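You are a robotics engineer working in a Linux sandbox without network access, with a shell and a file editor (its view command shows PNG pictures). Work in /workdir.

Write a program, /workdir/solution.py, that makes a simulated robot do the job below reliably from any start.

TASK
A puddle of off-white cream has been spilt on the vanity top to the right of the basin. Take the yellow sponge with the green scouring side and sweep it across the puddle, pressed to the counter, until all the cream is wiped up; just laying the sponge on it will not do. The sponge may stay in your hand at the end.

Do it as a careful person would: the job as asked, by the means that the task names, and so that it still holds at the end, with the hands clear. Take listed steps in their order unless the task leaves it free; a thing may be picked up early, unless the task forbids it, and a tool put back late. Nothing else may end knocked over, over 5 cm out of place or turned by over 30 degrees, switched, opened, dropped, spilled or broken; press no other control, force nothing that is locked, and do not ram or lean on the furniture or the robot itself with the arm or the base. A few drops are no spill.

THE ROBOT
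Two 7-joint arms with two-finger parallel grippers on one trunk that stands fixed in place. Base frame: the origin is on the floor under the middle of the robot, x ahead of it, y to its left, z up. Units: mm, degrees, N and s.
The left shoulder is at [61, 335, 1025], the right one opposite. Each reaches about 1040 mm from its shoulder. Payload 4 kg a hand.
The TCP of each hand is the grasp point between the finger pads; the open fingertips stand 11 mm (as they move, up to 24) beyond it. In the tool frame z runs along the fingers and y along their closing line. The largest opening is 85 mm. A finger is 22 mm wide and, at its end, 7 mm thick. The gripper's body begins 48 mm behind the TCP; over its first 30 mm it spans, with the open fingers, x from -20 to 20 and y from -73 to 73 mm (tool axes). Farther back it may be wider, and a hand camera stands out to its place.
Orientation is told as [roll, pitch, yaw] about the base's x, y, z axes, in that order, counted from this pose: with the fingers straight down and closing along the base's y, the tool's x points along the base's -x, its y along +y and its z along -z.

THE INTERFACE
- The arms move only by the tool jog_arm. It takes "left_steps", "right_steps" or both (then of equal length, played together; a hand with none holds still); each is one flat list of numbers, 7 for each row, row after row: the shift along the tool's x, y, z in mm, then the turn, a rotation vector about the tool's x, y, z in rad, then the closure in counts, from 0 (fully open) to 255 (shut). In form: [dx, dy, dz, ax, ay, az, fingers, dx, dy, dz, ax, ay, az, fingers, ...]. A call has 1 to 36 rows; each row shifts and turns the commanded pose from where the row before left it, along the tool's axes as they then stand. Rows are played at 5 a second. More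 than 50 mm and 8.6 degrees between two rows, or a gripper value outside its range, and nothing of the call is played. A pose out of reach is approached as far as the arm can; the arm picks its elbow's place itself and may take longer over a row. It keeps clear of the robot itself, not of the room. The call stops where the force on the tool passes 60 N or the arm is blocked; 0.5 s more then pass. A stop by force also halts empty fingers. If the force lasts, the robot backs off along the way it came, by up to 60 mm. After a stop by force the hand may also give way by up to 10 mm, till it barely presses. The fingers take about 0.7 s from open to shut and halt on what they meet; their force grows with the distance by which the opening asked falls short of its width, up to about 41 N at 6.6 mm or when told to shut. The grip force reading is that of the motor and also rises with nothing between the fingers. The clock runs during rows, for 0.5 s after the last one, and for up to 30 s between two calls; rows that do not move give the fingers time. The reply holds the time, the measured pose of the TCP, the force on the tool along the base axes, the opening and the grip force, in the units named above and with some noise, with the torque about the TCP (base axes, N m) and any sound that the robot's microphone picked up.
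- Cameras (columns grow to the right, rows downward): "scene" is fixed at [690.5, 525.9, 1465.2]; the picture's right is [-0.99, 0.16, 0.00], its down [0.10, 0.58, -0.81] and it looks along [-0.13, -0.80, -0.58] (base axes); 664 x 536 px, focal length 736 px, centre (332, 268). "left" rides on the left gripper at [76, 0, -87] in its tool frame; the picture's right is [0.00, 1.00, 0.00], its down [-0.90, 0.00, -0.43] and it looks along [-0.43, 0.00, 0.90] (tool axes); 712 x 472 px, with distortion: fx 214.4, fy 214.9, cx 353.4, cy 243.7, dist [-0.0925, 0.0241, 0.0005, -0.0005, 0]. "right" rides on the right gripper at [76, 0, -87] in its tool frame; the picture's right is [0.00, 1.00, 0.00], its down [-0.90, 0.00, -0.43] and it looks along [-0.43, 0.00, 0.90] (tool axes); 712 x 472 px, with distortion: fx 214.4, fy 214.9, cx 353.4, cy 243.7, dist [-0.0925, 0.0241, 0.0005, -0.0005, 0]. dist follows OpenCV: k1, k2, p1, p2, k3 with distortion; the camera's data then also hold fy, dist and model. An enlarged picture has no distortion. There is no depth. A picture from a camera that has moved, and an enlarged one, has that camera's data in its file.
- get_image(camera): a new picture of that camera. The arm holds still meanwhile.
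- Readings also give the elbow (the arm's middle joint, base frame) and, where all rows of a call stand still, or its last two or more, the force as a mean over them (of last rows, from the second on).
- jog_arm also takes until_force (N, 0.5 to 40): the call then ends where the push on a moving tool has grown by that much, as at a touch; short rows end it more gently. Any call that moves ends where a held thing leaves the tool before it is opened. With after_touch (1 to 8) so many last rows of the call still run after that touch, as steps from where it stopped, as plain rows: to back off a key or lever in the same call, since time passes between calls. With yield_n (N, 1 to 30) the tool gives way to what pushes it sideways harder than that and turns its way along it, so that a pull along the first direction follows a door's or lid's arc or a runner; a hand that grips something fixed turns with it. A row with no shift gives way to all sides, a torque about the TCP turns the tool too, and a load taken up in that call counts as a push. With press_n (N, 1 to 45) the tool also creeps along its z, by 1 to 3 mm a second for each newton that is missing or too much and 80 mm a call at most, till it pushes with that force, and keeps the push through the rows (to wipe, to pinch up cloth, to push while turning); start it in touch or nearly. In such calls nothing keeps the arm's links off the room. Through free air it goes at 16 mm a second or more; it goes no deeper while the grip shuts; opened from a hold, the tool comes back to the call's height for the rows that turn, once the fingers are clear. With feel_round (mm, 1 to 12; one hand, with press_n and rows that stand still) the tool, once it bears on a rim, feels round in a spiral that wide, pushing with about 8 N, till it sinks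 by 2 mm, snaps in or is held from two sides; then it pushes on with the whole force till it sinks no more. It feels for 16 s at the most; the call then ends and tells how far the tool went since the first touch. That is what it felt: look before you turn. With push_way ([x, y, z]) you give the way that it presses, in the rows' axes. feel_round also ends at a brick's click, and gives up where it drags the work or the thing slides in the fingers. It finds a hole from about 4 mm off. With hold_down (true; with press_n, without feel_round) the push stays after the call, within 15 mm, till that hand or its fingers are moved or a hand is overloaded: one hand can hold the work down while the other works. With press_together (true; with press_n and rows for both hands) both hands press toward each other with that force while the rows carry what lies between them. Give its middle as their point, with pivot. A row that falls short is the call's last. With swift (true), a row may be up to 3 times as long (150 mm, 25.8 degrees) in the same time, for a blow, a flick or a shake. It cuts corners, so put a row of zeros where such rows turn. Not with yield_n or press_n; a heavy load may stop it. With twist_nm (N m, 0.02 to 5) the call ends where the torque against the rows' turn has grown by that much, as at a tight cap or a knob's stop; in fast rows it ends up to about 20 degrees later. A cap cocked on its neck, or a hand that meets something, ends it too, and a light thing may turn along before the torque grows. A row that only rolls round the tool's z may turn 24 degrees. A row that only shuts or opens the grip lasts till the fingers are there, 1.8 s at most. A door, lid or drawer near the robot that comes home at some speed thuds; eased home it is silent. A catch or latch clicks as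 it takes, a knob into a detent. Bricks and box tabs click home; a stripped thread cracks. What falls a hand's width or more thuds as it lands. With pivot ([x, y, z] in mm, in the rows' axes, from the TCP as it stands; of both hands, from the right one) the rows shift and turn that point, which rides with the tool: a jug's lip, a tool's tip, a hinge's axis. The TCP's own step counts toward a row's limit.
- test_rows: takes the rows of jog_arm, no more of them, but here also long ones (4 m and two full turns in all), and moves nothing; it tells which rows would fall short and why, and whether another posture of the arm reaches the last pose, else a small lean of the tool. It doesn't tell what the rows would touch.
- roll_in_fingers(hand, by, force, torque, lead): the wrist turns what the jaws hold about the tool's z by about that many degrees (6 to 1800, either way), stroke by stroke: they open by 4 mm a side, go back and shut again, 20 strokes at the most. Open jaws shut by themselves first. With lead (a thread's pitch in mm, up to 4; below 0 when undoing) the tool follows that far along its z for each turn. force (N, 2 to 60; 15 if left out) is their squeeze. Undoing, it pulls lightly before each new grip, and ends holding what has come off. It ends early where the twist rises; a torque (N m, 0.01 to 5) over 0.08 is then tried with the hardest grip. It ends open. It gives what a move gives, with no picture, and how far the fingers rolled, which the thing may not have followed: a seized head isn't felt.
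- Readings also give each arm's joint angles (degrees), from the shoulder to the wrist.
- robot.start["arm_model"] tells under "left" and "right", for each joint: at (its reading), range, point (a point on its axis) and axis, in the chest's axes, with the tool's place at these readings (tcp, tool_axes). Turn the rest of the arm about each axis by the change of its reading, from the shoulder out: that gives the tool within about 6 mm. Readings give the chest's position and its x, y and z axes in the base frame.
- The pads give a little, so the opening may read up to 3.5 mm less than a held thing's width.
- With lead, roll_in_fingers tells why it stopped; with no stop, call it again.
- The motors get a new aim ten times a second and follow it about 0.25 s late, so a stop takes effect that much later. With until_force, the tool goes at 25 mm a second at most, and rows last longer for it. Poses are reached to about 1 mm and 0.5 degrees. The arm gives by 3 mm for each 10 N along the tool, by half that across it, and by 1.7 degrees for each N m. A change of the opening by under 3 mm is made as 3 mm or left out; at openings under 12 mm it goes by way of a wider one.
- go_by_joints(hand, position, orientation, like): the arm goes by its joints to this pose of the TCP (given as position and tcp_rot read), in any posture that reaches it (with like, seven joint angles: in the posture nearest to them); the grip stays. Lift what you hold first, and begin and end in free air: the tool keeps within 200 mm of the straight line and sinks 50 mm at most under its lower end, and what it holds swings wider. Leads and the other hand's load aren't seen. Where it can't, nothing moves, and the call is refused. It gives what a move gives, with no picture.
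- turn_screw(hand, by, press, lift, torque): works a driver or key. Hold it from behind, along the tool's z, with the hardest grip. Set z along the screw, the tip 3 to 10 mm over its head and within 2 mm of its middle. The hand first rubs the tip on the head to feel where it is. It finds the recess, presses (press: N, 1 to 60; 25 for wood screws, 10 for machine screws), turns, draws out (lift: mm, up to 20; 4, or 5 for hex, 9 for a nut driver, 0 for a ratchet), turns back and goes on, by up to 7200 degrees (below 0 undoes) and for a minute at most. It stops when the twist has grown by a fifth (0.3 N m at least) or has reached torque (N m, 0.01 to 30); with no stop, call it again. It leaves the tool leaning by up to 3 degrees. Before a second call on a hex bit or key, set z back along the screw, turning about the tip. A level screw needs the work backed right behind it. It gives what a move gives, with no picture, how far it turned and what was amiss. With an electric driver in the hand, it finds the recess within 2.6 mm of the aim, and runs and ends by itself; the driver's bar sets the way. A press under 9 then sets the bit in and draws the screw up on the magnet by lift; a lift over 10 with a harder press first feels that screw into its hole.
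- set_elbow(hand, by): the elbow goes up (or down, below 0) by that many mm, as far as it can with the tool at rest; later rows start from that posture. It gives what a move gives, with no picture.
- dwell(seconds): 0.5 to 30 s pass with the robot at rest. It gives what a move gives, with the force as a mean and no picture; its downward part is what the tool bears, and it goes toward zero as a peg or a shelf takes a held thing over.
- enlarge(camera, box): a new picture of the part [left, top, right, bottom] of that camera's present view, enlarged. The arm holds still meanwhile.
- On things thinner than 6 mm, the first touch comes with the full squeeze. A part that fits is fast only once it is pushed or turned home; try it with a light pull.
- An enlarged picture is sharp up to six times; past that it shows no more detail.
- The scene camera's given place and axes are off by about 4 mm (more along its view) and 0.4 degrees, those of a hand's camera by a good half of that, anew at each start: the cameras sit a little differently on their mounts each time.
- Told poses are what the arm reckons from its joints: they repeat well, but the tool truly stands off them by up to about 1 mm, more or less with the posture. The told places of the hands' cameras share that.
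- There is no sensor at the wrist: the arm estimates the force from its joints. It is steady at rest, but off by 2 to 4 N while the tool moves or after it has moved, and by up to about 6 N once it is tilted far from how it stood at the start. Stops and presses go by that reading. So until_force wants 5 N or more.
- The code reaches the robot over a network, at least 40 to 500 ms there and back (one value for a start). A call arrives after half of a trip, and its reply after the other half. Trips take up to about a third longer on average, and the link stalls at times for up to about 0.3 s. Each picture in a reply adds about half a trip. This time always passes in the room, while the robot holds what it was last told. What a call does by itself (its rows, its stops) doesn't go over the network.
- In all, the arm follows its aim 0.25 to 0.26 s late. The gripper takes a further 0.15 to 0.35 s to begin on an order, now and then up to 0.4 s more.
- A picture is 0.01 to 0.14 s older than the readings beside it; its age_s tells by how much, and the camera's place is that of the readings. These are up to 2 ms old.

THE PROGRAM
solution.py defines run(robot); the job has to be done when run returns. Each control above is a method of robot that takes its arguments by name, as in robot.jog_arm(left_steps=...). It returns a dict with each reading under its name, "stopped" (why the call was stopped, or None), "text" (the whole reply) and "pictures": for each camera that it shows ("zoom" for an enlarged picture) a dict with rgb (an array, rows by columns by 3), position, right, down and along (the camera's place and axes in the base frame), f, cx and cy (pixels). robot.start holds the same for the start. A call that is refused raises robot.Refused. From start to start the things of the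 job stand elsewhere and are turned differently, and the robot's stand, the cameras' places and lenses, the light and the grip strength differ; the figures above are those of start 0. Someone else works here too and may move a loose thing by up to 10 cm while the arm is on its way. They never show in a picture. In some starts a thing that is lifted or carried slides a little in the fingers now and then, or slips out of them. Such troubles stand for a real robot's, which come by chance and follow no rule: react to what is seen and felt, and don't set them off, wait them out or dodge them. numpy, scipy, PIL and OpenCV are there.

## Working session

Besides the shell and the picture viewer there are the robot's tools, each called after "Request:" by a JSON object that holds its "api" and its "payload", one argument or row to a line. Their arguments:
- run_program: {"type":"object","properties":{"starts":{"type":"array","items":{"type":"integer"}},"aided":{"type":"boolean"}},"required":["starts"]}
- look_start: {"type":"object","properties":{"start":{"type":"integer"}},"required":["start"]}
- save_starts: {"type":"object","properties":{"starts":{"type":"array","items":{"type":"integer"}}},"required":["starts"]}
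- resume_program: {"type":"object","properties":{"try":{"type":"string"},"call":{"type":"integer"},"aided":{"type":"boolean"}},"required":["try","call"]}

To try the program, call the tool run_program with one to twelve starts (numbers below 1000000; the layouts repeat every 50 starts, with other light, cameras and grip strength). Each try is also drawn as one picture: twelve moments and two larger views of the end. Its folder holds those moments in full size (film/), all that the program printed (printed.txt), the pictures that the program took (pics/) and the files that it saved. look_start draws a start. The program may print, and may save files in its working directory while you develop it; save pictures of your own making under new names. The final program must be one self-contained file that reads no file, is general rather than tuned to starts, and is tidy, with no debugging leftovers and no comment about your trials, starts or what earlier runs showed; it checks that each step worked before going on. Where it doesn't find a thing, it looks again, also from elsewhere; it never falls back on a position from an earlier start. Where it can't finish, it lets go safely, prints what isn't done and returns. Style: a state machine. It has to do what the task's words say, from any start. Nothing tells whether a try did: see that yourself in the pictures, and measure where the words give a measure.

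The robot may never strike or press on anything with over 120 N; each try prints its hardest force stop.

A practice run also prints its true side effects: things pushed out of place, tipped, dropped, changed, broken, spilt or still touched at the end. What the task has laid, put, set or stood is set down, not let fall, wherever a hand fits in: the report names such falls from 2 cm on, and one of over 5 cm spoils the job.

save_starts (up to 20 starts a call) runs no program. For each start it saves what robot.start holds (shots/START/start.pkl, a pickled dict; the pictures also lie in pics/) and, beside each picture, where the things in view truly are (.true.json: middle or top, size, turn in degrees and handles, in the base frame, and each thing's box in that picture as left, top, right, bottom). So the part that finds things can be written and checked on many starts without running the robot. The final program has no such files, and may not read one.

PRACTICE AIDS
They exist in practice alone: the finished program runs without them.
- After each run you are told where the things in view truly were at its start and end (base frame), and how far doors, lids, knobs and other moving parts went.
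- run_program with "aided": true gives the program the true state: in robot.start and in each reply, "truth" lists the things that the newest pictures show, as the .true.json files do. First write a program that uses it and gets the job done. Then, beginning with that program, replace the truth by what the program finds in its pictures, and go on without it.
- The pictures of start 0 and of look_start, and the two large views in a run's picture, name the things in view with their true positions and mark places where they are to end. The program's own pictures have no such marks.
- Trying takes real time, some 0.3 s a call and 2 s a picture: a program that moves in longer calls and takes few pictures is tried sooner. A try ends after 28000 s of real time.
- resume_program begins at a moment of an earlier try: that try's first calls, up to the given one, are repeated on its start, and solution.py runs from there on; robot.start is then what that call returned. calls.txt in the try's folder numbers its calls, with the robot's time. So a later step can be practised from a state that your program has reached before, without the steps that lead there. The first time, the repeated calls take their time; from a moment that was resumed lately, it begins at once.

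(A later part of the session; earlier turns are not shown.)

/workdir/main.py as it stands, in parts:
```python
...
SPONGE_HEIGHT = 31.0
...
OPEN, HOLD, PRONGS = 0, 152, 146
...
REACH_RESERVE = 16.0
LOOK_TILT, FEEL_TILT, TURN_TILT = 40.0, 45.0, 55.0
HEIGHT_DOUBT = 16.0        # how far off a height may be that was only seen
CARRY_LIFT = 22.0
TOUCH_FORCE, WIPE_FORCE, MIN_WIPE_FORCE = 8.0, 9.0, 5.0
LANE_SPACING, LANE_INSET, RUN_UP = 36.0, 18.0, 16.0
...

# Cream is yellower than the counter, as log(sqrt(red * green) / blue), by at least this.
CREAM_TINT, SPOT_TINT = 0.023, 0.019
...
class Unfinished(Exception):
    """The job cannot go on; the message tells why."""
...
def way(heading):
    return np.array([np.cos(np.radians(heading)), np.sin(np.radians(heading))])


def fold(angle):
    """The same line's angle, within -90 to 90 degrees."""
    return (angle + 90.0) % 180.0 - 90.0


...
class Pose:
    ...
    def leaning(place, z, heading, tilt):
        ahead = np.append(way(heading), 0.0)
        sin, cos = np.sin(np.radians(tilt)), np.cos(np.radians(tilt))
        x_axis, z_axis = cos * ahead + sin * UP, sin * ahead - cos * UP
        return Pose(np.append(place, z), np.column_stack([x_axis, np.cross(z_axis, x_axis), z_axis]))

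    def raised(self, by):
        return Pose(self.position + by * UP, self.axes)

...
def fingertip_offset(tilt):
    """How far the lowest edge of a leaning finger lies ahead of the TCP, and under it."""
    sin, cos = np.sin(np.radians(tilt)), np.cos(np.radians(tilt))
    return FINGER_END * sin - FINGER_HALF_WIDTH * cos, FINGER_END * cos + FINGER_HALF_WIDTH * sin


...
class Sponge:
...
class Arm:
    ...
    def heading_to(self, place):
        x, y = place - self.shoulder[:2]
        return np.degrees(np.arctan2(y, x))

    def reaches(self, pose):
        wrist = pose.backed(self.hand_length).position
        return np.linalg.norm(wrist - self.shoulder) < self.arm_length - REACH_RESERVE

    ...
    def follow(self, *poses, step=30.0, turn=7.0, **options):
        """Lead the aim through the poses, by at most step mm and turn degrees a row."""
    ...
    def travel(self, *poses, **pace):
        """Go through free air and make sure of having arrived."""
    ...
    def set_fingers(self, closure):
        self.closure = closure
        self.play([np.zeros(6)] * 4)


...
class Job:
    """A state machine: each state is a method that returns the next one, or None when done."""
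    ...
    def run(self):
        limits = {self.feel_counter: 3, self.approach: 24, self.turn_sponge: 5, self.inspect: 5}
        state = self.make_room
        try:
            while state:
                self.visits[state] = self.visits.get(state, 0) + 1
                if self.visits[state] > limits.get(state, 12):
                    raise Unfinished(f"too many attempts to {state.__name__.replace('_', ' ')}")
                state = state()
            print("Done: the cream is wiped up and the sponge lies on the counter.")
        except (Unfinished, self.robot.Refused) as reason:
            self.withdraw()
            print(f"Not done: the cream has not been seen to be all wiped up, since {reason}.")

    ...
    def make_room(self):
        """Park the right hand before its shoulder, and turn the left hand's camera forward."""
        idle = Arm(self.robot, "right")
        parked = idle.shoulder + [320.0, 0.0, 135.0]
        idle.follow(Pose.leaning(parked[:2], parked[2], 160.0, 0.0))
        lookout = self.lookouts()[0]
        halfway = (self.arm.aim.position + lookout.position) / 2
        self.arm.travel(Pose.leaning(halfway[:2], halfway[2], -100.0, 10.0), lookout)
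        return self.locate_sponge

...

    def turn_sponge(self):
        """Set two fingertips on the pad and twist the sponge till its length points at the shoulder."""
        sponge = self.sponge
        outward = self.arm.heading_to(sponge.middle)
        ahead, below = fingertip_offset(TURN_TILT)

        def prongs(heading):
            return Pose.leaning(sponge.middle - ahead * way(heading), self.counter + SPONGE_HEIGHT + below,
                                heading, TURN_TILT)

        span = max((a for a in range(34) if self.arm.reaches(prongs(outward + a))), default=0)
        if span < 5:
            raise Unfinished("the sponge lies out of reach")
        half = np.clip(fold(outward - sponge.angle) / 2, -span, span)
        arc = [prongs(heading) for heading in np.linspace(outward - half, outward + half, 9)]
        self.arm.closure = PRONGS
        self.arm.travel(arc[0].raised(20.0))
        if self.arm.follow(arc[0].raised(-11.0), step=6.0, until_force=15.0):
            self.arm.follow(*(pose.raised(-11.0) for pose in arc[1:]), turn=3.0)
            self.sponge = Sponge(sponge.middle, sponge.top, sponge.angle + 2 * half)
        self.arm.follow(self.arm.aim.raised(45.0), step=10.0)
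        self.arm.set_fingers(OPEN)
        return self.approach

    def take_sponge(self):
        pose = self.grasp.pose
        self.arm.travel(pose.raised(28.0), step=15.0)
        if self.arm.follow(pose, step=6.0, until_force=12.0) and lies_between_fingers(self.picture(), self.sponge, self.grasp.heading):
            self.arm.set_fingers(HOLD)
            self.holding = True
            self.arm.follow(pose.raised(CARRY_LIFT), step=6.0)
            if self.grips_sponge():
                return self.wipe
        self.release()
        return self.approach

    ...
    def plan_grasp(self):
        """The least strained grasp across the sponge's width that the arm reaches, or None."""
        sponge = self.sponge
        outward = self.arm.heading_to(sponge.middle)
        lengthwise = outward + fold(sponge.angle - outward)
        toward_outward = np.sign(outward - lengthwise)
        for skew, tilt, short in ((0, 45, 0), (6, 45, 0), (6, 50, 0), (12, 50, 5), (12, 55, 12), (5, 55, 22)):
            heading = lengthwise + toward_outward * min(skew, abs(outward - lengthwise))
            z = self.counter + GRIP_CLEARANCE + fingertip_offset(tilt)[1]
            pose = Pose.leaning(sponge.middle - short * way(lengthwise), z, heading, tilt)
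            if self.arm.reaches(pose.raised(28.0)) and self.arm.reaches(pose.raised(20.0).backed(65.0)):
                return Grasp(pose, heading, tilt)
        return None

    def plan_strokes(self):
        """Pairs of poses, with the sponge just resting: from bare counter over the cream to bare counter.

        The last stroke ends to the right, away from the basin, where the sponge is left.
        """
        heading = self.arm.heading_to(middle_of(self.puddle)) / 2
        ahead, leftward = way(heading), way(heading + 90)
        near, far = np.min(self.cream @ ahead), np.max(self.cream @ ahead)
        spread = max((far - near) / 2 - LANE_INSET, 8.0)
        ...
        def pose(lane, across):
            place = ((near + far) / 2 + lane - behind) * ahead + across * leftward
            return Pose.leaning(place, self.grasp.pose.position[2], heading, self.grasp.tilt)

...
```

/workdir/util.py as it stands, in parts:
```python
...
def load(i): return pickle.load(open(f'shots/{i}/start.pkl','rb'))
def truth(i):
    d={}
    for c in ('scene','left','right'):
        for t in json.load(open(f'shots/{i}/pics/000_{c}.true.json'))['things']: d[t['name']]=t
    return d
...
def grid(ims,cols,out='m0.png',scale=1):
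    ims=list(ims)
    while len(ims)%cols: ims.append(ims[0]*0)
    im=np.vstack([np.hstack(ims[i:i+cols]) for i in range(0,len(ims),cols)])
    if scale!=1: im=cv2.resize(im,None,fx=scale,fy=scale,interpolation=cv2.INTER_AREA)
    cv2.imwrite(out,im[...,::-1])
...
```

View /workdir/m0.png

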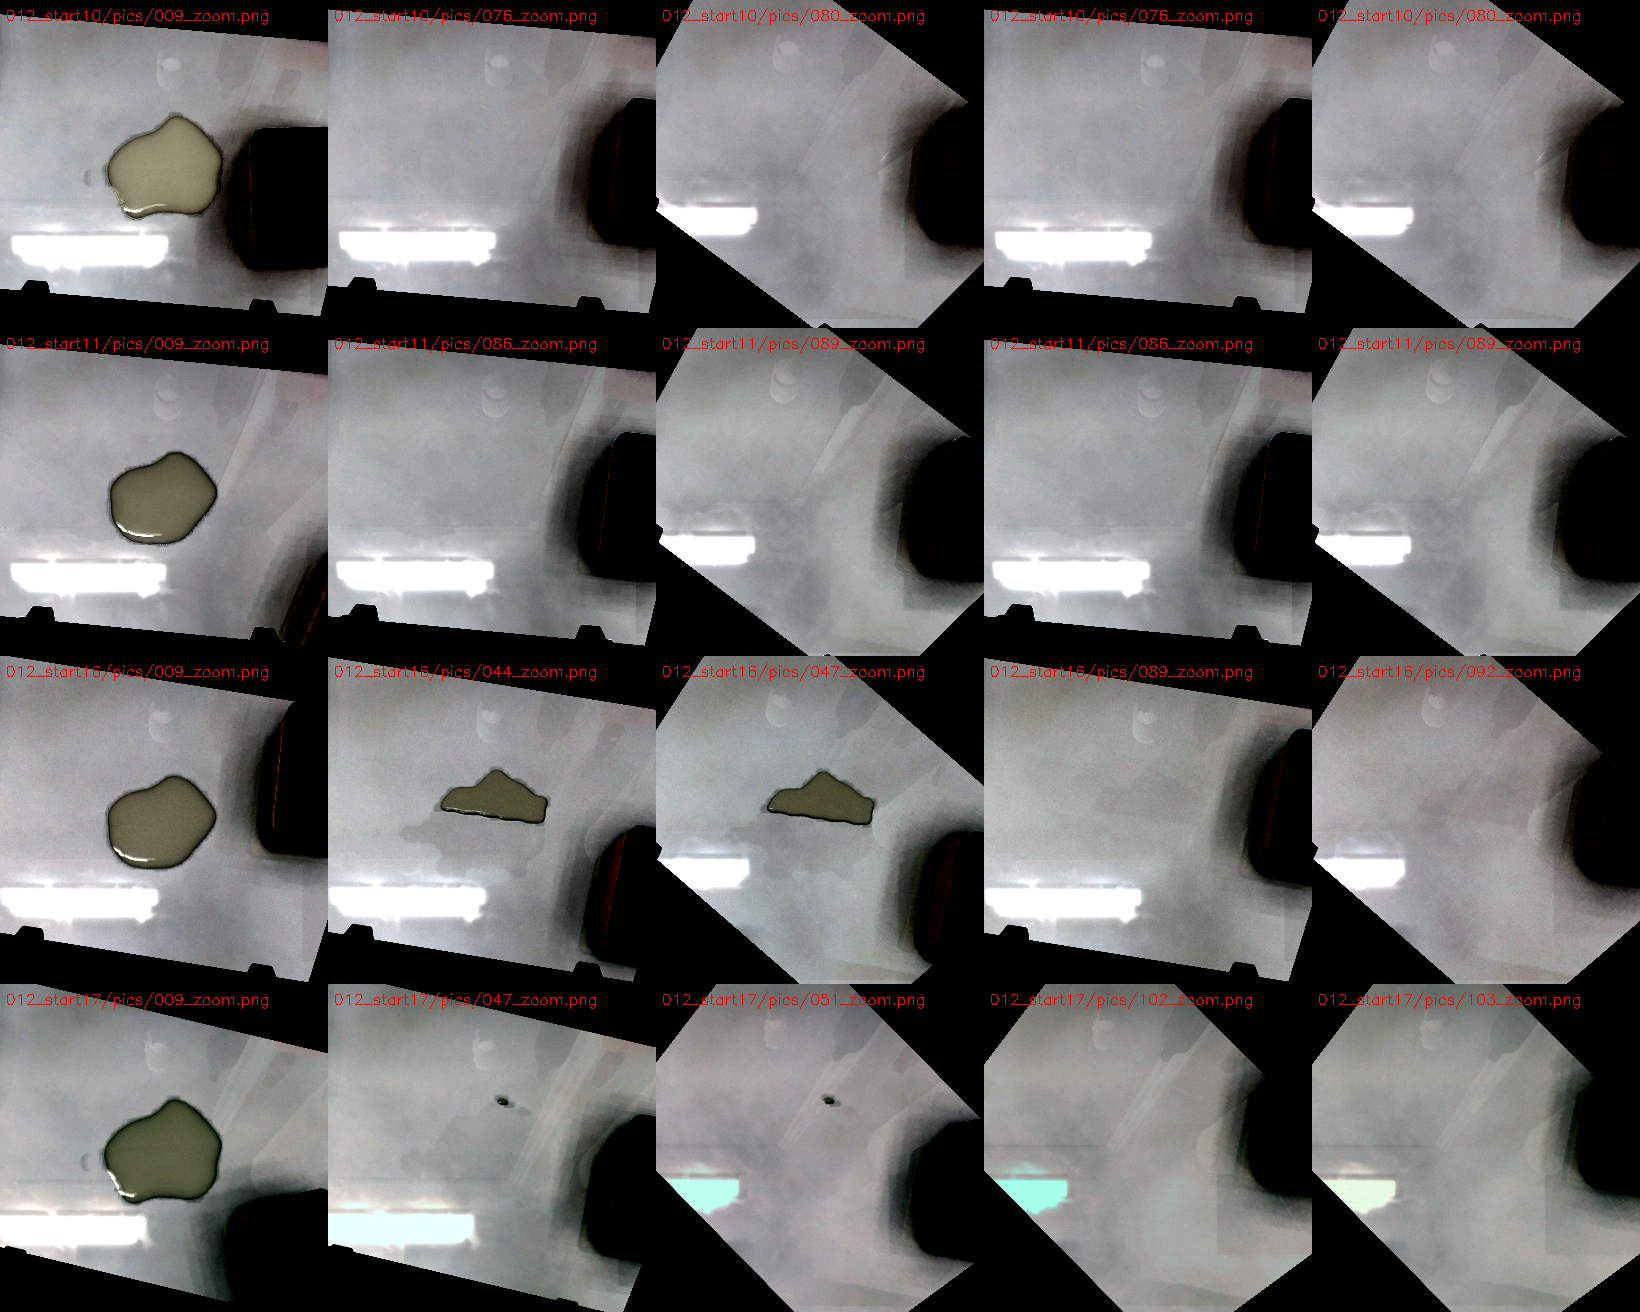

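```bash
cd /workdir; cp main.py main_v2.py; python3 - <<'EOF'
s=open('main.py').read()
def rep(a,b):
    global s
    assert s.count(a)==1,(s.count(a),a)
    s=s.replace(a,b)
a=s.index('    def turn_sponge(self):');b=s.index('    def take_sponge(self):')
s=s[:a]+'''    def turn_sponge(self):
        """Set two fingertips on the pad and twist the sponge till its length points at the shoulder."""
        arc, turn = self.plan_twist()
        self.arm.closure = PRONGS
        self.arm.travel(arc[0].raised(20.0))
        if self.arm.follow(arc[0].raised(-TWIST_DEPTH), step=6.0, until_force=15.0):
            self.arm.follow(*(pose.raised(-TWIST_DEPTH) for pose in arc[1:]), turn=3.0)
            self.sponge = Sponge(self.sponge.middle, self.sponge.top, self.sponge.angle + turn)
        self.arm.follow(self.arm.aim.raised(45.0), step=10.0)
        self.arm.set_fingers(OPEN)
        return self.approach

'''+s[b:]
rep('''        for skew, tilt, short in ((0, 45, 0), (6, 45, 0), (6, 50, 0), (12, 50, 5), (12, 55, 12), (5, 55, 22)):
''','''        for skew, tilt, short in GRASPS:
''')
rep('''    def plan_strokes(self):''','''    def plan_twist(self):
        """Poses along the widest useful twist, with the fingertips just on the pad, and its angle."""
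        sponge = self.sponge
        outward = self.arm.heading_to(sponge.middle)
        for tilt, short in TWISTS:
            ahead, below = fingertip_offset(tilt)
            pivot, z = sponge.middle - short * way(outward), self.counter + SPONGE_HEIGHT + below
            poses = {swing: Pose.leaning(pivot - ahead * way(outward + swing), z, outward + swing, tilt)
                     for swing in range(-33, 34)}
            span = max((swing for swing, pose in poses.items() if self.arm.reaches(pose)), default=0)
            if span >= 10:
                half = int(np.clip(round(fold(outward - sponge.angle) / 2), -span, span))
                return [poses[round(swing)] for swing in np.linspace(-half, half, 9)], 2 * half
        raise Unfinished("the sponge lies out of reach")

    def plan_strokes(self):''')
rep('''LOOK_TILT, FEEL_TILT, TURN_TILT = 40.0, 45.0, 55.0
''','''LOOK_TILT, FEEL_TILT = 40.0, 45.0
''')
rep('''CARRY_LIFT = 22.0
''','''CARRY_LIFT, TWIST_DEPTH = 22.0, 11.0
''')
rep('''# Cream is yellower''','''# Ways to get at the sponge, from the best to the farthest-reaching: the hand's skew against
# the sponge's length (grasps only), its tilt, and how far short of the sponge's middle it acts.
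GRASPS = ((0, 45, 0), (6, 45, 0), (6, 50, 0), (12, 50, 5), (12, 55, 12), (5, 55, 22), (8, 60, 30))
TWISTS = ((55, 0), (60, 6), (62, 16))

# Cream is yellower''')
rep("self.turn_sponge: 5,","self.turn_sponge: 8,")
rep('''        idle.follow(Pose.leaning(parked[:2], parked[2], 160.0, 0.0))
''','''        if not idle.follow(Pose.leaning(parked[:2], parked[2], 160.0, 0.0)):
            raise Unfinished(f"the right arm was stopped ({idle.reply['stopped']})")
''')
open('main.py','w').write(s)
EOF
python3 - <<'EOF'
from util import *; import main as M
class R: pass
for i in (13,14,15,8,32,20,30):
    r=R();r.start=load(i);j=M.Job(r);t=truth(i)['sponge'];j.counter=880.
    print(i,t['centre'],round(np.linalg.norm(np.array(t['centre'][:2])-j.arm.shoulder[:2])),j.arm.shoulder.round(),round(j.arm.arm_length),round(j.arm.hand_length))
for d in range(920,1000,10):
    c=j.arm.shoulder[:2]+d*M.way(-20);ok=[]
    for a in range(0,91,2):
        j.sponge=M.Sponge(c,911.,-20.+a);ok.append(j.plan_grasp() is not None)
    try: tw=j.plan_twist()[1]
    except M.Unfinished: tw=None
    print(d,'direct grasp up to',2*(sum(ok)-1),'twist',tw)
EOF
cat > dev_short.py <<'EOF'

_r0 = Job.run
def _r1(self):
    global REACH_RESERVE
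    REACH_RESERVE = RES[round(self.robot.start['right_position'][0], 1)]; print('RESERVE', REACH_RESERVE); _r0(self)
Job.run = _r1
EOF
python3 - <<'EOF'
from util import *
M={round(load(i)['right_position'][0],1):v for i,v in {14:50.,15:48.,13:95.,8:105.}.items()};print(M)
open('solution.py','w').write(open('main.py').read()+open('dev_tail.py').read()+f"\nRES={M}\n"+open('dev_short.py').read())
EOF
```

```text
13 [864.0, -25.0, 896.0] 879 [  62.  335. 1025.] 735 310
14 [944.0, 86.0, 896.0] 919 [  59.  335. 1025.] 735 310
15 [948.0, 24.0, 896.0] 942 [  59.  335. 1025.] 735 310
8 [879.0, -9.0, 896.0] 889 [  60.  335. 1025.] 735 310
32 [842.0, -87.0, 896.0] 890 [  58.  335. 1025.] 735 310
20 [739.0, -52.0, 896.0] 779 [  63.  335. 1025.] 735 310
30 [711.0, -96.0, 896.0] 778 [  63.  335. 1025.] 735 310
920 direct grasp up to 46 twist -66
930 direct grasp up to 44 twist -60
940 direct grasp up to 40 twist -54
950 direct grasp up to 38 twist -46
960 direct grasp up to 36 twist -38
970 direct grasp up to 32 twist -26
980 direct grasp up to 30 twist -40
990 direct grasp up to 26 twist -30
{442.2: 50.0, 352.8: 48.0, 413.9: 95.0, 435.2: 105.0}
```

```bash
cd /workdir; python3 - <<'EOF'
from util import *; import main as M, main_v2 as V
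class R: pass
r=R();r.start=load(14);j=M.Job(r);j.counter=880.;v=V.Job(r);v.counter=880.
for d in range(960,1040,10):
    c=j.arm.shoulder[:2]+d*M.way(-20);ok=[];ok2=[]
    for a in range(0,91,2):
        j.sponge=v.sponge=M.Sponge(c,911.,-20.+a);ok.append(j.plan_grasp() is not None);ok2.append(v.plan_grasp() is not None)
    try: tw=j.plan_twist()[1]
    except M.Unfinished: tw=None
    print(d,'direct grasp up to',2*(sum(ok)-1),'before',2*(sum(ok2)-1),'twist',tw)
RES={round(load(i)['right_position'][0],1):v for i,v in {14:95.,15:74.,13:120.}.items()};print(RES)
EOF
```

```text
960 direct grasp up to 36 before 28 twist -38
970 direct grasp up to 32 before 22 twist -26
980 direct grasp up to 30 before 16 twist -40
990 direct grasp up to 26 before -2 twist -30
1000 direct grasp up to 20 before -2 twist -36
1010 direct grasp up to 14 before -2 twist -26
1020 direct grasp up to -2 before -2 twist None
1030 direct grasp up to -2 before -2 twist None
{442.2: 95.0, 352.8: 74.0, 413.9: 120.0}
```

```bash
cd /workdir; python3 - <<'EOF'
from util import *
M={round(load(i)['right_position'][0],1):v for i,v in {14:88.,15:72.,13:135.}.items()};print(M)
open('solution.py','w').write(open('main.py').read()+open('dev_tail.py').read()+f"\nRES={M}\n"+open('dev_short.py').read())
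EOF
```

```text
{442.2: 88.0, 352.8: 72.0, 413.9: 135.0}
```

Request:
{"api": "run_program", "payload": {
  "starts": [14,15,13]
}}

```text
start 14: the program ran to its end; ended at 103 s after 61 calls; force stops 0; side effects: none; picture: runs/013_start14/film.png
truly, at the start (base frame, mm): sponge middle [944.0, 86.0, 896.0]; makeup mirror head middle [838.0, -258.0, 1173.0], turned to 37.0 degrees (shut -20.0, open 200.0); mirror cord middle [741.0, -317.0, 887.0]; night light middle [679.0, -482.0, 1218.0], turned 180.0 degrees; mirror light knob middle [809.0, -215.0, 918.0], turned to 0.0 degrees (shut 0.0, open 90.0)
truly, at the end (base frame, mm): sponge middle [813.0, 11.0, 896.0]; night light middle [679.0, -482.0, 1218.0], turned 180.0 degrees; pink lotion spray button middle [988.0, -14.0, 1006.0], slid to -0.0 (shut 0.0, open 5.0); pink lotion cap middle [988.0, -14.0, 998.0], turned -96.0 degrees; pink lotion bottle middle [988.0, -14.0, 937.0], turned -96.0 degrees; black body mist spray button middle [1043.0, 40.0, 1068.0], slid to -0.0 (shut 0.0, open 5.0); black body mist cap middle [1043.0, 40.0, 1062.0], turned -102.0 degrees; black body mist bottle middle [1043.0, 40.0, 968.0], turned -102.0 degrees; paper towel roll middle [935.0, -100.0, 1021.0], turned 110.0 degrees; mouthwash bottle middle [1128.0, 119.0, 1009.0], turned -104.0 degrees; brow gel cap middle [1072.0, -15.0, 975.0], turned -90.0 degrees; brow gel bottle middle [1072.0, -15.0, 927.0], turned -90.0 degrees; mouthwash cap middle [1128.0, 119.0, 1128.0], turned -104.0 degrees; roll-on perfume cap middle [1055.0, -67.0, 983.0], turned -90.0 degrees; roll-on perfume bottle middle [1055.0, -67.0, 929.0], turned -90.0 degrees; mirror light knob middle [809.0, -215.0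, 918.0], turned to 0.0 degrees (shut 0.0, open 90.0)
truly, parts that move: makeup mirror head turns from -20 (shut) to 200 (open) degrees: 37 at the start, 37 to 37 on the way, 37 at the end; mirror light knob turns from 0 (shut) to 90 (open) degrees: 0 at the start, 0 to 0 on the way, 0 at the end; pink lotion spray button slides from 0 (shut) to 5 (open) mm: -0 at the start, -0 to -0 on the way, -0 at the end; black body mist spray button slides from 0 (shut) to 5 (open) mm: -0 at the start, -0 to -0 on the way, -0 at the end; hair mist spray button slides from 0 (shut) to 5 (open) mm: -0 at the start, -0 to -0 on the way, -0 at the end; right vanity drawer slides from 0 (shut) to 360 (open) mm: 0 at the start, 0 to 0 on the way, 0 at the end
RESERVE 88.0
Done: the cream is wiped up and the sponge lies on the counter.

start 15: the program ran to its end; ended at 93 s after 56 calls; force stops 0; side effects: none; picture: runs/013_start15/film.png
truly, at the start (base frame, mm): sponge middle [948.0, 24.0, 896.0]
truly, at the end (base frame, mm): sponge middle [809.0, -87.0, 896.0]; pink lotion spray button middle [988.0, -114.0, 1006.0], slid to -0.0 (shut 0.0, open 5.0); pink lotion cap middle [988.0, -114.0, 998.0], turned -96.0 degrees; pink lotion bottle middle [988.0, -114.0, 937.0], turned -96.0 degrees; black body mist cap middle [1043.0, -60.0, 1062.0], turned -102.0 degrees; black body mist bottle middle [1043.0, -60.0, 968.0], turned -102.0 degrees; night light switch middle [684.0, -561.0, 1178.0], slid to 0.0 (shut 0.0, open 10.0); paper towel roll middle [935.0, -200.0, 1021.0], turned 110.0 degrees; night light middle [679.0, -582.0, 1218.0], turned 180.0 degrees; mouthwash bottle middle [1128.0, 19.0, 1009.0], turned -104.0 degrees; brow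 gel cap middle [1072.0, -115.0, 975.0], turned -90.0 degrees; brow gel bottle middle [1072.0, -115.0, 927.0], turned -90.0 degrees; roll-on perfume bottle middle [1055.0, -167.0, 929.0], turned -90.0 degrees
truly, parts that move: night light switch slides from 0 (shut) to 10 (open) mm: 0 at the start, 0 to 0 on the way, 0 at the end; pink lotion spray button slides from 0 (shut) to 5 (open) mm: -0 at the start, -0 to -0 on the way, -0 at the end; mirror light knob turns from 0 (shut) to 90 (open) degrees: 0 at the start, 0 to 0 on the way, 0 at the end; right vanity drawer slides from 0 (shut) to 360 (open) mm: 0 at the start, 0 to 0 on the way, 0 at the end; hair mist spray button slides from 0 (shut) to 5 (open) mm: -0 at the start, -0 to -0 on the way, -0 at the end; cold tap lever turns from 0 (shut) to 75 (open) degrees: 0 at the start, 0 to 0 on the way, 0 at the end; eye wash box flap turns from 0 (shut) to 160 (open) degrees: -0 at the start, -0 to -0 on the way, -0 at the end
RESERVE 72.0
Done: the cream is wiped up and the sponge lies on the counter.

start 13: the program ran to its end; ended at 100 s after 61 calls; force stops 0; side effects: none; picture: runs/013_start13/film.png
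truly, at the start (base frame, mm): sponge middle [864.0, -25.0, 896.0]; mirror cord middle [741.0, -367.0, 887.0]; mirror light knob middle [809.0, -265.0, 918.0], turned to 0.0 degrees (shut 0.0, open 90.0); night light middle [679.0, -532.0, 1218.0], turned 180.0 degrees; makeup mirror head middle [838.0, -308.0, 1173.0], turned to 37.0 degrees (shut -20.0, open 200.0)
truly, at the end (base frame, mm): sponge middle [812.0, -41.0, 896.0]; pink lotion spray button middle [988.0, -64.0, 1006.0], slid to -0.0 (shut 0.0, open 5.0); pink lotion cap middle [988.0, -64.0, 998.0], turned -96.0 degrees; pink lotion bottle middle [988.0, -64.0, 937.0], turned -96.0 degrees; night light middle [679.0, -532.0, 1218.0], turned 180.0 degrees; black body mist bottle middle [1043.0, -10.0, 968.0], turned -102.0 degrees; paper towel roll middle [935.0, -150.0, 1021.0], turned 110.0 degrees; mouthwash bottle middle [1128.0, 69.0, 1009.0], turned -104.0 degrees; brow gel bottle middle [1072.0, -65.0, 927.0], turned -90.0 degrees; roll-on perfume bottle middle [1055.0, -117.0, 929.0], turned -90.0 degrees
truly, parts that move: mirror light knob turns from 0 (shut) to 90 (open) degrees: 0 at the start, 0 to 0 on the way, 0 at the end; makeup mirror head turns from -20 (shut) to 200 (open) degrees: 37 at the start, 37 to 37 on the way, 37 at the end; pink lotion spray button slides from 0 (shut) to 5 (open) mm: -0 at the start, -0 to -0 on the way, -0 at the end; cold tap lever turns from 0 (shut) to 75 (open) degrees: 0 at the start, 0 to 0 on the way, 0 at the end; hair mist spray button slides from 0 (shut) to 5 (open) mm: -0 at the start, -0 to -0 on the way, -0 at the end; right vanity drawer slides from 0 (shut) to 360 (open) mm: 0 at the start, 0 to 0 on the way, 0 at the end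; right basin door turns from 0 (shut) to 100 (open) degrees: 0 at the start, 0 to 0 on the way, 0 at the end
RESERVE 135.0
Done: the cream is wiped up and the sponge lies on the counter.
```

```bash
cd /workdir; python3 summ.py 013 | cut -c1-200; for s in 14 13; do grep -A0 -e '->' runs/013_start$s/dev.txt | sed -n '4,10p' | cut -c1-70; done; python3 - <<'EOF'
from util import *
im=np.array(Image.open('runs/013_start13/film.png').convert('RGB'))[:600];im2=np.array(Image.open('runs/013_start14/film.png').convert('RGB'))[:600]
grid([im,im2],1)
EOF
```

```text
013_start13 SCFaTaTaGWI minz 903.7 ff 4.9 elbow 1214.0 j3 -78.0 47.0 ['[865.8 -12.8] 911.2 -29.4 counter 880.4 grasp (-23, 60) '] 
013_start14 SCFaTaTaGWI minz 907.1 ff 5.4 elbow 1200.0 j3 -37.0 40.0 ['[940.   91.1] 913.1 -25.4 counter 880.1 grasp (-20, 55) '] 
013_start15 SCFaTaGWI minz 902.8 ff 5.6 elbow 1193.0 j3 -32.0 44.0 ['[949.1  26.2] 909.9 -35.1 counter 879.9 grasp (-27, 60) '] 
--
  -> [930.5  85.5] 925.1 -77.1 counter 894.1 grasp None cream [788.2  
--
  -> [930.5  85.5] 925.1 -77.1 counter 880.1 grasp None cream [788.2  
--
  -> [943.8  84.7] 913.3 -77.3 counter 880.1 grasp None cream [788.2  
--
--
  -> [860.4 -22.5] 914.9 -83.4 counter 883.9 grasp None cream [788.2  
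--
  -> [860.4 -22.5] 914.9 -83.4 counter 880.4 grasp None cream [788.2  
--
  -> [865.3 -25.2] 911.0 -83.6 counter 880.4 grasp None cream [788.2  
--
```

View /workdir/m0.png

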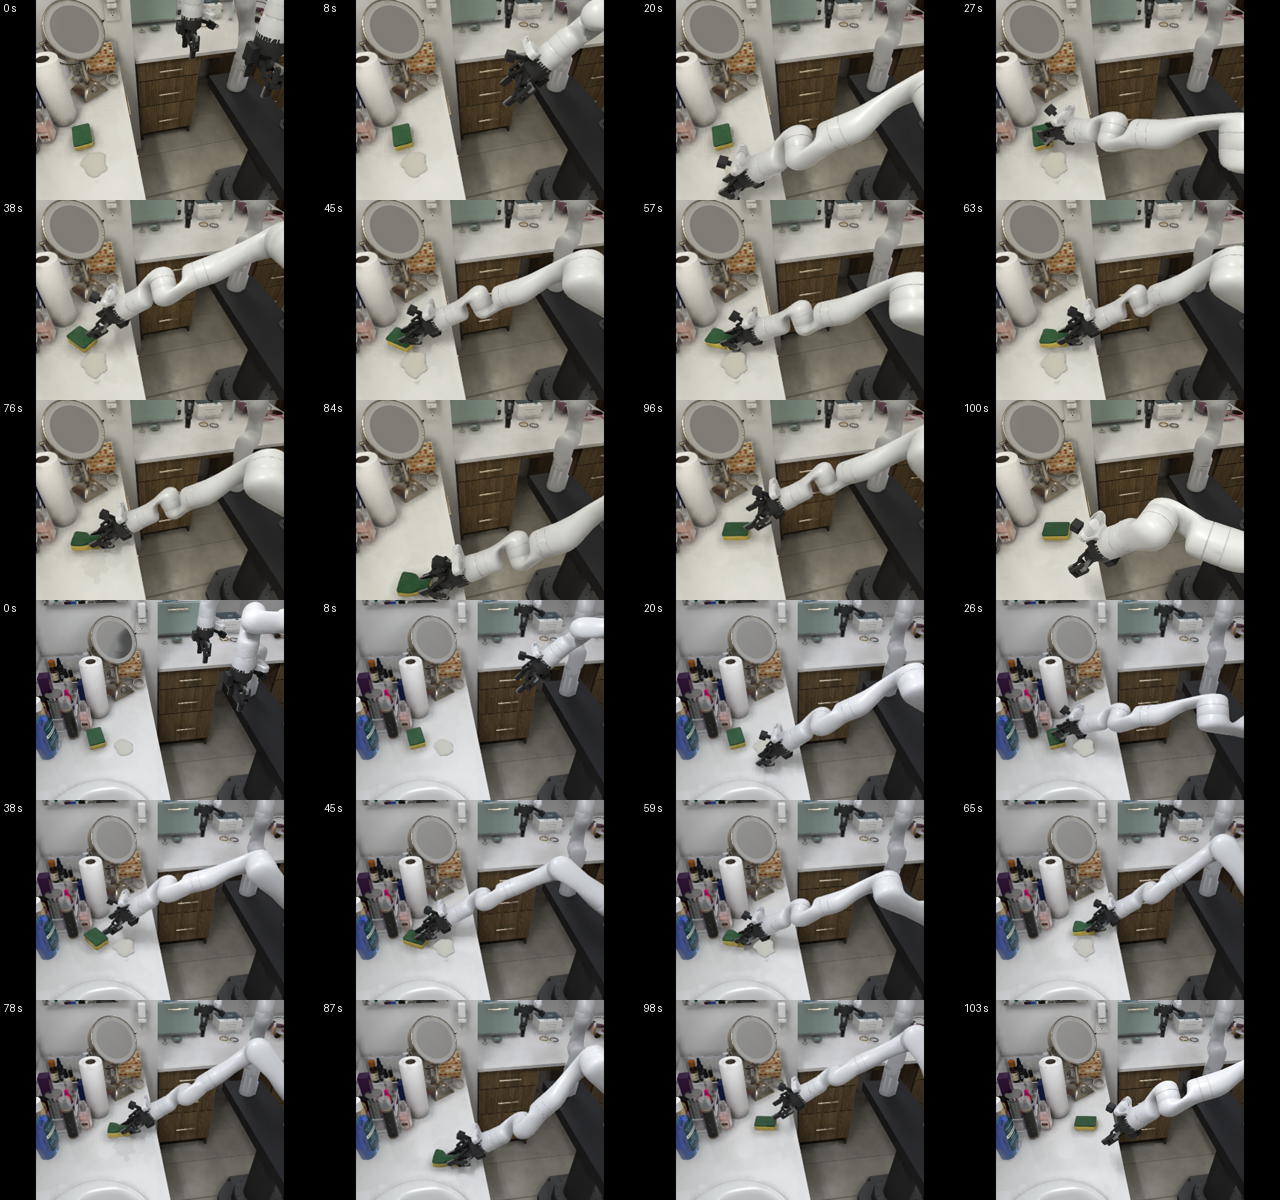

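```bash
cd /workdir && wc main.py && sed -n 1,330p main.py
```

```text
  670  3412 30739 main.py
"""Wipe a puddle of cream off the vanity top with the sponge.

The left hand does the work. It leans forward with its camera on top, because
the counter lies beyond the reach of a hand that points straight down.
Units are mm, degrees and N; places are in the base frame. A heading is the
level direction in which the leaning fingers point.
"""
from dataclasses import dataclass

import cv2
import numpy as np
from scipy import ndimage
from scipy.optimize import least_squares
from scipy.spatial.transform import Rotation

# The sponge, and its green pad as the cameras see it.
SPONGE_HEIGHT = 31.0
PAD_LENGTH, PAD_WIDTH, PAD_THICKNESS, PAD_CORNER = 94.0, 63.5, 5.0, 7.3

# The gripper: closures in counts, and how far a half-shut finger ends beyond the TCP.
OPEN, HOLD, PRONGS = 0, 152, 146
FINGER_END, FINGER_HALF_WIDTH = 22.5, 11.0
HOLD_FORCE = 2.0
GRIP_CLEARANCE = 12.0      # fingertips over the counter as they take the sponge
MIN_CLEARANCE = 3.0        # ... and at the least while they press it down

REACH_RESERVE = 16.0
LOOK_TILT, FEEL_TILT = 40.0, 45.0
HEIGHT_DOUBT = 16.0        # how far off a height may be that was only seen
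CARRY_LIFT, TWIST_DEPTH = 22.0, 11.0
TOUCH_FORCE, WIPE_FORCE, MIN_WIPE_FORCE = 8.0, 9.0, 5.0
LANE_SPACING, LANE_INSET, RUN_UP = 36.0, 18.0, 16.0
SWEPT_MARGIN = np.array([45.0, 90.0])   # how far the strokes reach beyond the puddle, in x and y

# Ways to get at the sponge, from the best to the farthest-reaching: the hand's skew against
# the sponge's length (grasps only), its tilt, and how far short of the sponge's middle it acts.
GRASPS = ((0, 45, 0), (6, 45, 0), (6, 50, 0), (12, 50, 5), (12, 55, 12), (5, 55, 22), (8, 60, 30))
TWISTS = ((55, 0), (60, 6), (62, 16))

# Cream is yellower than the counter, as log(sqrt(red * green) / blue), by at least this.
CREAM_TINT, SPOT_TINT = 0.023, 0.019
# It is also darker, which glare is not: it has at most this share of the counter's light.
CREAM_SHADE = 0.98

UP = np.array([0.0, 0.0, 1.0])
FINGERS_DOWN = np.diag([-1.0, 1.0, -1.0])


class Unfinished(Exception):
    """The job cannot go on; the message tells why."""


# ---------------------------------------------------------------- geometry

def way(heading):
    return np.array([np.cos(np.radians(heading)), np.sin(np.radians(heading))])


def fold(angle):
    """The same line's angle, within -90 to 90 degrees."""
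    return (angle + 90.0) % 180.0 - 90.0


@dataclass
class Pose:
    position: np.ndarray
    axes: np.ndarray

    @staticmethod
    def leaning(place, z, heading, tilt):
        ahead = np.append(way(heading), 0.0)
        sin, cos = np.sin(np.radians(tilt)), np.cos(np.radians(tilt))
        x_axis, z_axis = cos * ahead + sin * UP, sin * ahead - cos * UP
        return Pose(np.append(place, z), np.column_stack([x_axis, np.cross(z_axis, x_axis), z_axis]))

    def raised(self, by):
        return Pose(self.position + by * UP, self.axes)

    def backed(self, by):
        return Pose(self.position - by * self.axes[:, 2], self.axes)


def fingertip_offset(tilt):
    """How far the lowest edge of a leaning finger lies ahead of the TCP, and under it."""
    sin, cos = np.sin(np.radians(tilt)), np.cos(np.radians(tilt))
    return FINGER_END * sin - FINGER_HALF_WIDTH * cos, FINGER_END * cos + FINGER_HALF_WIDTH * sin


# ---------------------------------------------------------------- cameras

def lens(picture):
    matrix = np.array([[picture["f"], 0.0, picture["cx"]],
                       [0.0, picture.get("fy", picture["f"]), picture["cy"]],
                       [0.0, 0.0, 1.0]])
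    axes = np.array([picture["right"], picture["down"], picture["along"]], float)
    dist = picture.get("dist")
    return matrix, np.zeros(5) if dist is None else np.array(dist, float), axes


def to_pixels(picture, points):
    matrix, (k1, k2, p1, p2, k3), axes = lens(picture)
    seen = (points - np.asarray(picture["position"], float)) @ axes.T
    depth = np.maximum(seen[..., 2], 1.0)
    x, y = seen[..., 0] / depth, seen[..., 1] / depth
    r2 = x * x + y * y
    gain = 1 + r2 * (k1 + r2 * (k2 + r2 * k3))
    u = x * gain + 2 * p1 * x * y + p2 * (r2 + 2 * x * x)
    v = y * gain + 2 * p2 * x * y + p1 * (r2 + 2 * y * y)
    return np.stack([u, v], axis=-1) * matrix.diagonal()[:2] + matrix[:2, 2]


def to_rays(picture, pixels):
    matrix, dist, axes = lens(picture)
    flat = cv2.undistortPointsIter(np.asarray(pixels, float).reshape(-1, 1, 2), matrix, dist,
                                   None, None, (cv2.TERM_CRITERIA_COUNT, 30, 0)).reshape(-1, 2)
    return np.column_stack([flat, np.ones(len(flat))]) @ axes


def on_level(picture, rays, z):
    eye = np.asarray(picture["position"], float)
    return eye[:2] + rays[:, :2] * ((z - eye[2]) / rays[:, 2:])


def washed_out(picture):
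    """The share of a picture that is overexposed."""
    return np.mean(picture["rgb"].max(axis=2) > 251)


def blobs(mask, least):
    labels, _ = ndimage.label(mask)
    sizes = np.bincount(labels.ravel())
    return [labels == k for k in range(1, len(sizes)) if sizes[k] >= least]


def grown(mask, by):
    return ndimage.distance_transform_edt(~mask) <= by if mask.any() else mask


# ---------------------------------------------------------------- finding the sponge

@dataclass
class Sponge:
    middle: np.ndarray
    top: float
    angle: float

    def is_near(self, other, shift, turn):
        return (np.linalg.norm(self.middle - other.middle) < shift
                and abs(fold(self.angle - other.angle)) < turn)


def green_mask(rgb):
    red, green, blue = cv2.split(cv2.GaussianBlur(rgb.astype(np.float32), (0, 0), 0.7))
    mask = (green - red > 0.19 * green + 2) & (green - blue > 0.11 * green + 2)
    return ndimage.binary_fill_holes(ndimage.binary_opening(mask))


def outline(mask):
    row, column = np.nonzero(mask[:, 1:] != mask[:, :-1])
    upright = np.column_stack([column + 1.0, row + 0.5])
    row, column = np.nonzero(mask[1:] != mask[:-1])
    return np.vstack([upright, np.column_stack([column + 0.5, row + 1.0])])


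def pad_gaps(picture, rays, sponge):
    """By how much each ray misses the rim of the green pad; below 0 it hits the pad."""
    axes = np.array([way(sponge.angle), way(sponge.angle + 90)])
    core = np.array([PAD_LENGTH, PAD_WIDTH]) / 2 - PAD_CORNER
    gaps = []
    for z in (sponge.top - 1, sponge.top - PAD_THICKNESS):
        beyond = np.abs((on_level(picture, rays, z) - sponge.middle) @ axes.T) - core
        gaps.append(np.linalg.norm(np.maximum(beyond, 0), axis=1) + np.minimum(beyond.max(axis=1), 0))
    return np.min(gaps, axis=0) - PAD_CORNER


def fit_sponge(picture, mask):
    """Fit the pad to a green patch; its apparent size gives the height. None if it is no pad."""
    rays = to_rays(picture, outline(mask))
    if rays[:, 2].max() > -0.2:
        return None
    eye_z = picture["position"][2]
    _, sides, _ = cv2.minAreaRect(on_level(picture, rays, eye_z - 1000).astype(np.float32))
    top = eye_z - 1000 * (PAD_LENGTH + PAD_WIDTH) / sum(sides)
    middle, sides, angle = cv2.minAreaRect(on_level(picture, rays, top).astype(np.float32))
    guess = [*middle, top, angle + (90 if sides[1] > sides[0] else 0)]
    fit = least_squares(lambda v: pad_gaps(picture, rays, Sponge(v[:2], v[2], v[3])), guess, loss="cauchy")
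    return Sponge(fit.x[:2], fit.x[2], fit.x[3]) if np.mean(np.abs(fit.fun) < 2.0) > 0.7 else None


def find_sponge(picture, counter=None):
    for mask in sorted(blobs(green_mask(picture["rgb"]), 200), key=np.sum, reverse=True):
        sponge = fit_sponge(picture, mask)
        if sponge and (counter is None or abs(sponge.top - SPONGE_HEIGHT - counter) < 40):
            return sponge
    return None


def lies_between_fingers(picture, sponge, heading):
    """Whether the part of the pad that the gripper does not hide is where it is expected."""
    lengthwise = heading + fold(sponge.angle - heading)
    points = [[*(sponge.middle + ahead * way(lengthwise) + aside * way(lengthwise + 90)), sponge.top]
              for ahead in (-12, 4, 20, 34) for aside in (-20, 0, 20)]
    column, row = to_pixels(picture, np.array(points)).astype(int).T
    return green_mask(picture["rgb"])[row, column].mean() > 0.8


# ---------------------------------------------------------------- finding the cream

class CounterMap:
    """A picture laid flat on a square of the counter, with how yellow each place is."""

    def __init__(self, picture, middle, z, half_size, cell):
        steps = np.arange(-half_size, half_size + cell, cell)
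        self.cell = cell
        self.places = np.stack(np.meshgrid(middle[0] + steps, middle[1] + steps, indexing="ij"), axis=-1)
        points = np.dstack([self.places, np.full(self.places.shape[:2], z)])
        pixels = np.clip(to_pixels(picture, points) - 0.5, -9, 9999).astype(np.float32)
        rgb = cv2.GaussianBlur(picture["rgb"].astype(np.float32), (0, 0), 0.8)
        flat = cv2.remap(rgb, pixels[..., 0], pixels[..., 1], cv2.INTER_LINEAR)
        red, green, blue = cv2.split(np.log(cv2.GaussianBlur(flat, (0, 0), 1.3) + 1))

        light = np.exp((red + green + blue) / 3)
        central = (np.linalg.norm(self.places - middle, axis=-1) < 160.0) & (light > 2)
        light /= np.percentile(light[central], 75)
        tint = (red + green) / 2 - blue
        tint -= np.median(tint[central & (light > 0.9)])
        things = (light < 0.68) | (np.abs(tint) > 0.12)
        self.bare = ~grown(things, 3 / cell)
        self.sponge = green_mask(flat) | (tint > 0.4)
        self.tint = tint - self.local_median(tint, 220)
        self.shade = light / (1 + self.local_median(light - 1, 220))

    def local_median(self, values, window):
        """The median round each place, of values that are about zero on the bare counter."""
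        stride = max(1, round(window / 15 / self.cell))
        coarse = np.where(self.bare, values, 0.0)[::stride, ::stride].astype(np.float32)
        return cv2.resize(ndimage.median_filter(coarse, 15), values.shape[::-1])

    def dim_counter(self, clear_of_sponge):
        """Where the counter is a little darker than around, away from the colour that the sponge casts on it."""
        return self.bare & (self.shade < CREAM_SHADE) & ~grown(self.sponge, clear_of_sponge / self.cell)

    def puddle(self):
        """The outline of the biggest cream-coloured patch that plain counter surrounds, or None."""
        cream = self.dim_counter(20.0) & (self.tint > CREAM_TINT)
        cream = ndimage.binary_opening(cream, iterations=round(4 / self.cell))
        plain = self.bare & (self.tint < 0.6 * CREAM_TINT) & (self.shade > 0.8)
        for patch in sorted(blobs(cream, 500 / self.cell ** 2), key=np.sum, reverse=True):
            ring = grown(patch, 16 / self.cell) & ~grown(patch, 6 / self.cell)
            typical = 1.2 * CREAM_TINT < np.median(self.tint[patch]) < 4 * CREAM_TINT
            if typical and np.median(self.shade[patch]) > 0.8 and plain[ring].mean() > 0.5:
                return cv2.convexHull(self.places[patch].astype(np.float32))[:, 0].astype(float)
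        return None

    def soiled(self):
        """Where there seems to be cream, down to single drops."""
        drops = np.minimum(self.tint, self.tint - self.local_median(self.tint, 40)) > SPOT_TINT
        return self.dim_counter(35.0) & (drops | (self.tint > CREAM_TINT))

    def spotless(self):
        """Where the counter is in plain view and clean."""
        plain = self.bare & (self.tint < 0.5 * CREAM_TINT) & (np.abs(self.shade - 1) < 0.04)
        return ~grown(~plain, 3 / self.cell)


def middle_of(places):
    return (places.min(axis=0) + places.max(axis=0)) / 2


def radius_of(places):
    return np.linalg.norm(places - middle_of(places), axis=1).max()


# ---------------------------------------------------------------- the arm

class Arm:
    """Straight moves of one hand between poses in the base frame."""

    def __init__(self, robot, side):
        self.robot, self.side = robot, side
        self.reply = robot.start
        self.aim = self.measured()
        self.closure = OPEN
        model = robot.start["arm_model"][side]
        shoulder, elbow, wrist = np.array(model["point"])[[1, 3, 5]]
        self.shoulder = robot.start["chest position"] + shoulder @ np.array(robot.start["chest axes"])
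        self.arm_length = np.linalg.norm(elbow - shoulder) + np.linalg.norm(wrist - elbow)
        self.hand_length = np.linalg.norm(model["tcp"] - wrist)

    def reading(self, name):
        return self.reply[f"{self.side}_{name}"]

    def measured(self):
        turn = Rotation.from_euler("xyz", self.reading("tcp_rot"), degrees=True)
        return Pose(np.array(self.reading("position")), turn.as_matrix() @ FINGERS_DOWN)

    def upward_force(self):
        return self.reading("ft_force")[2]

    def heading_to(self, place):
        x, y = place - self.shoulder[:2]
        return np.degrees(np.arctan2(y, x))

    def reaches(self, pose):
        wrist = pose.backed(self.hand_length).position
        return np.linalg.norm(wrist - self.shoulder) < self.arm_length - REACH_RESERVE

    def play(self, rows, **options):
        """Play the rows; False if the robot stopped them."""
        for first in range(0, len(rows), 36):
            steps = [float(value) for row in rows[first:first + 36] for value in (*row, self.closure)]
            self.reply = self.robot.jog_arm(**{f"{self.side}_steps": steps}, **options)
            if self.reply["stopped"]:
                self.aim = self.measured()
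                return False
        return True

    def follow(self, *poses, step=30.0, turn=7.0, **options):
        """Lead the aim through the poses, by at most step mm and turn degrees a row."""
        rows = []
        for pose in poses:
            shift = pose.position - self.aim.position
            swing = Rotation.from_matrix(self.aim.axes.T @ pose.axes).as_rotvec()
            count = int(max(np.linalg.norm(shift) / step, np.degrees(np.linalg.norm(swing)) / turn)) + 1
            for k in range(count):
                axes = self.aim.axes @ Rotation.from_rotvec(swing * k / count).as_matrix()
                rows.append([*(shift @ axes / count), *(swing / count)])
            self.aim = pose
        return self.play(rows, **options)
```

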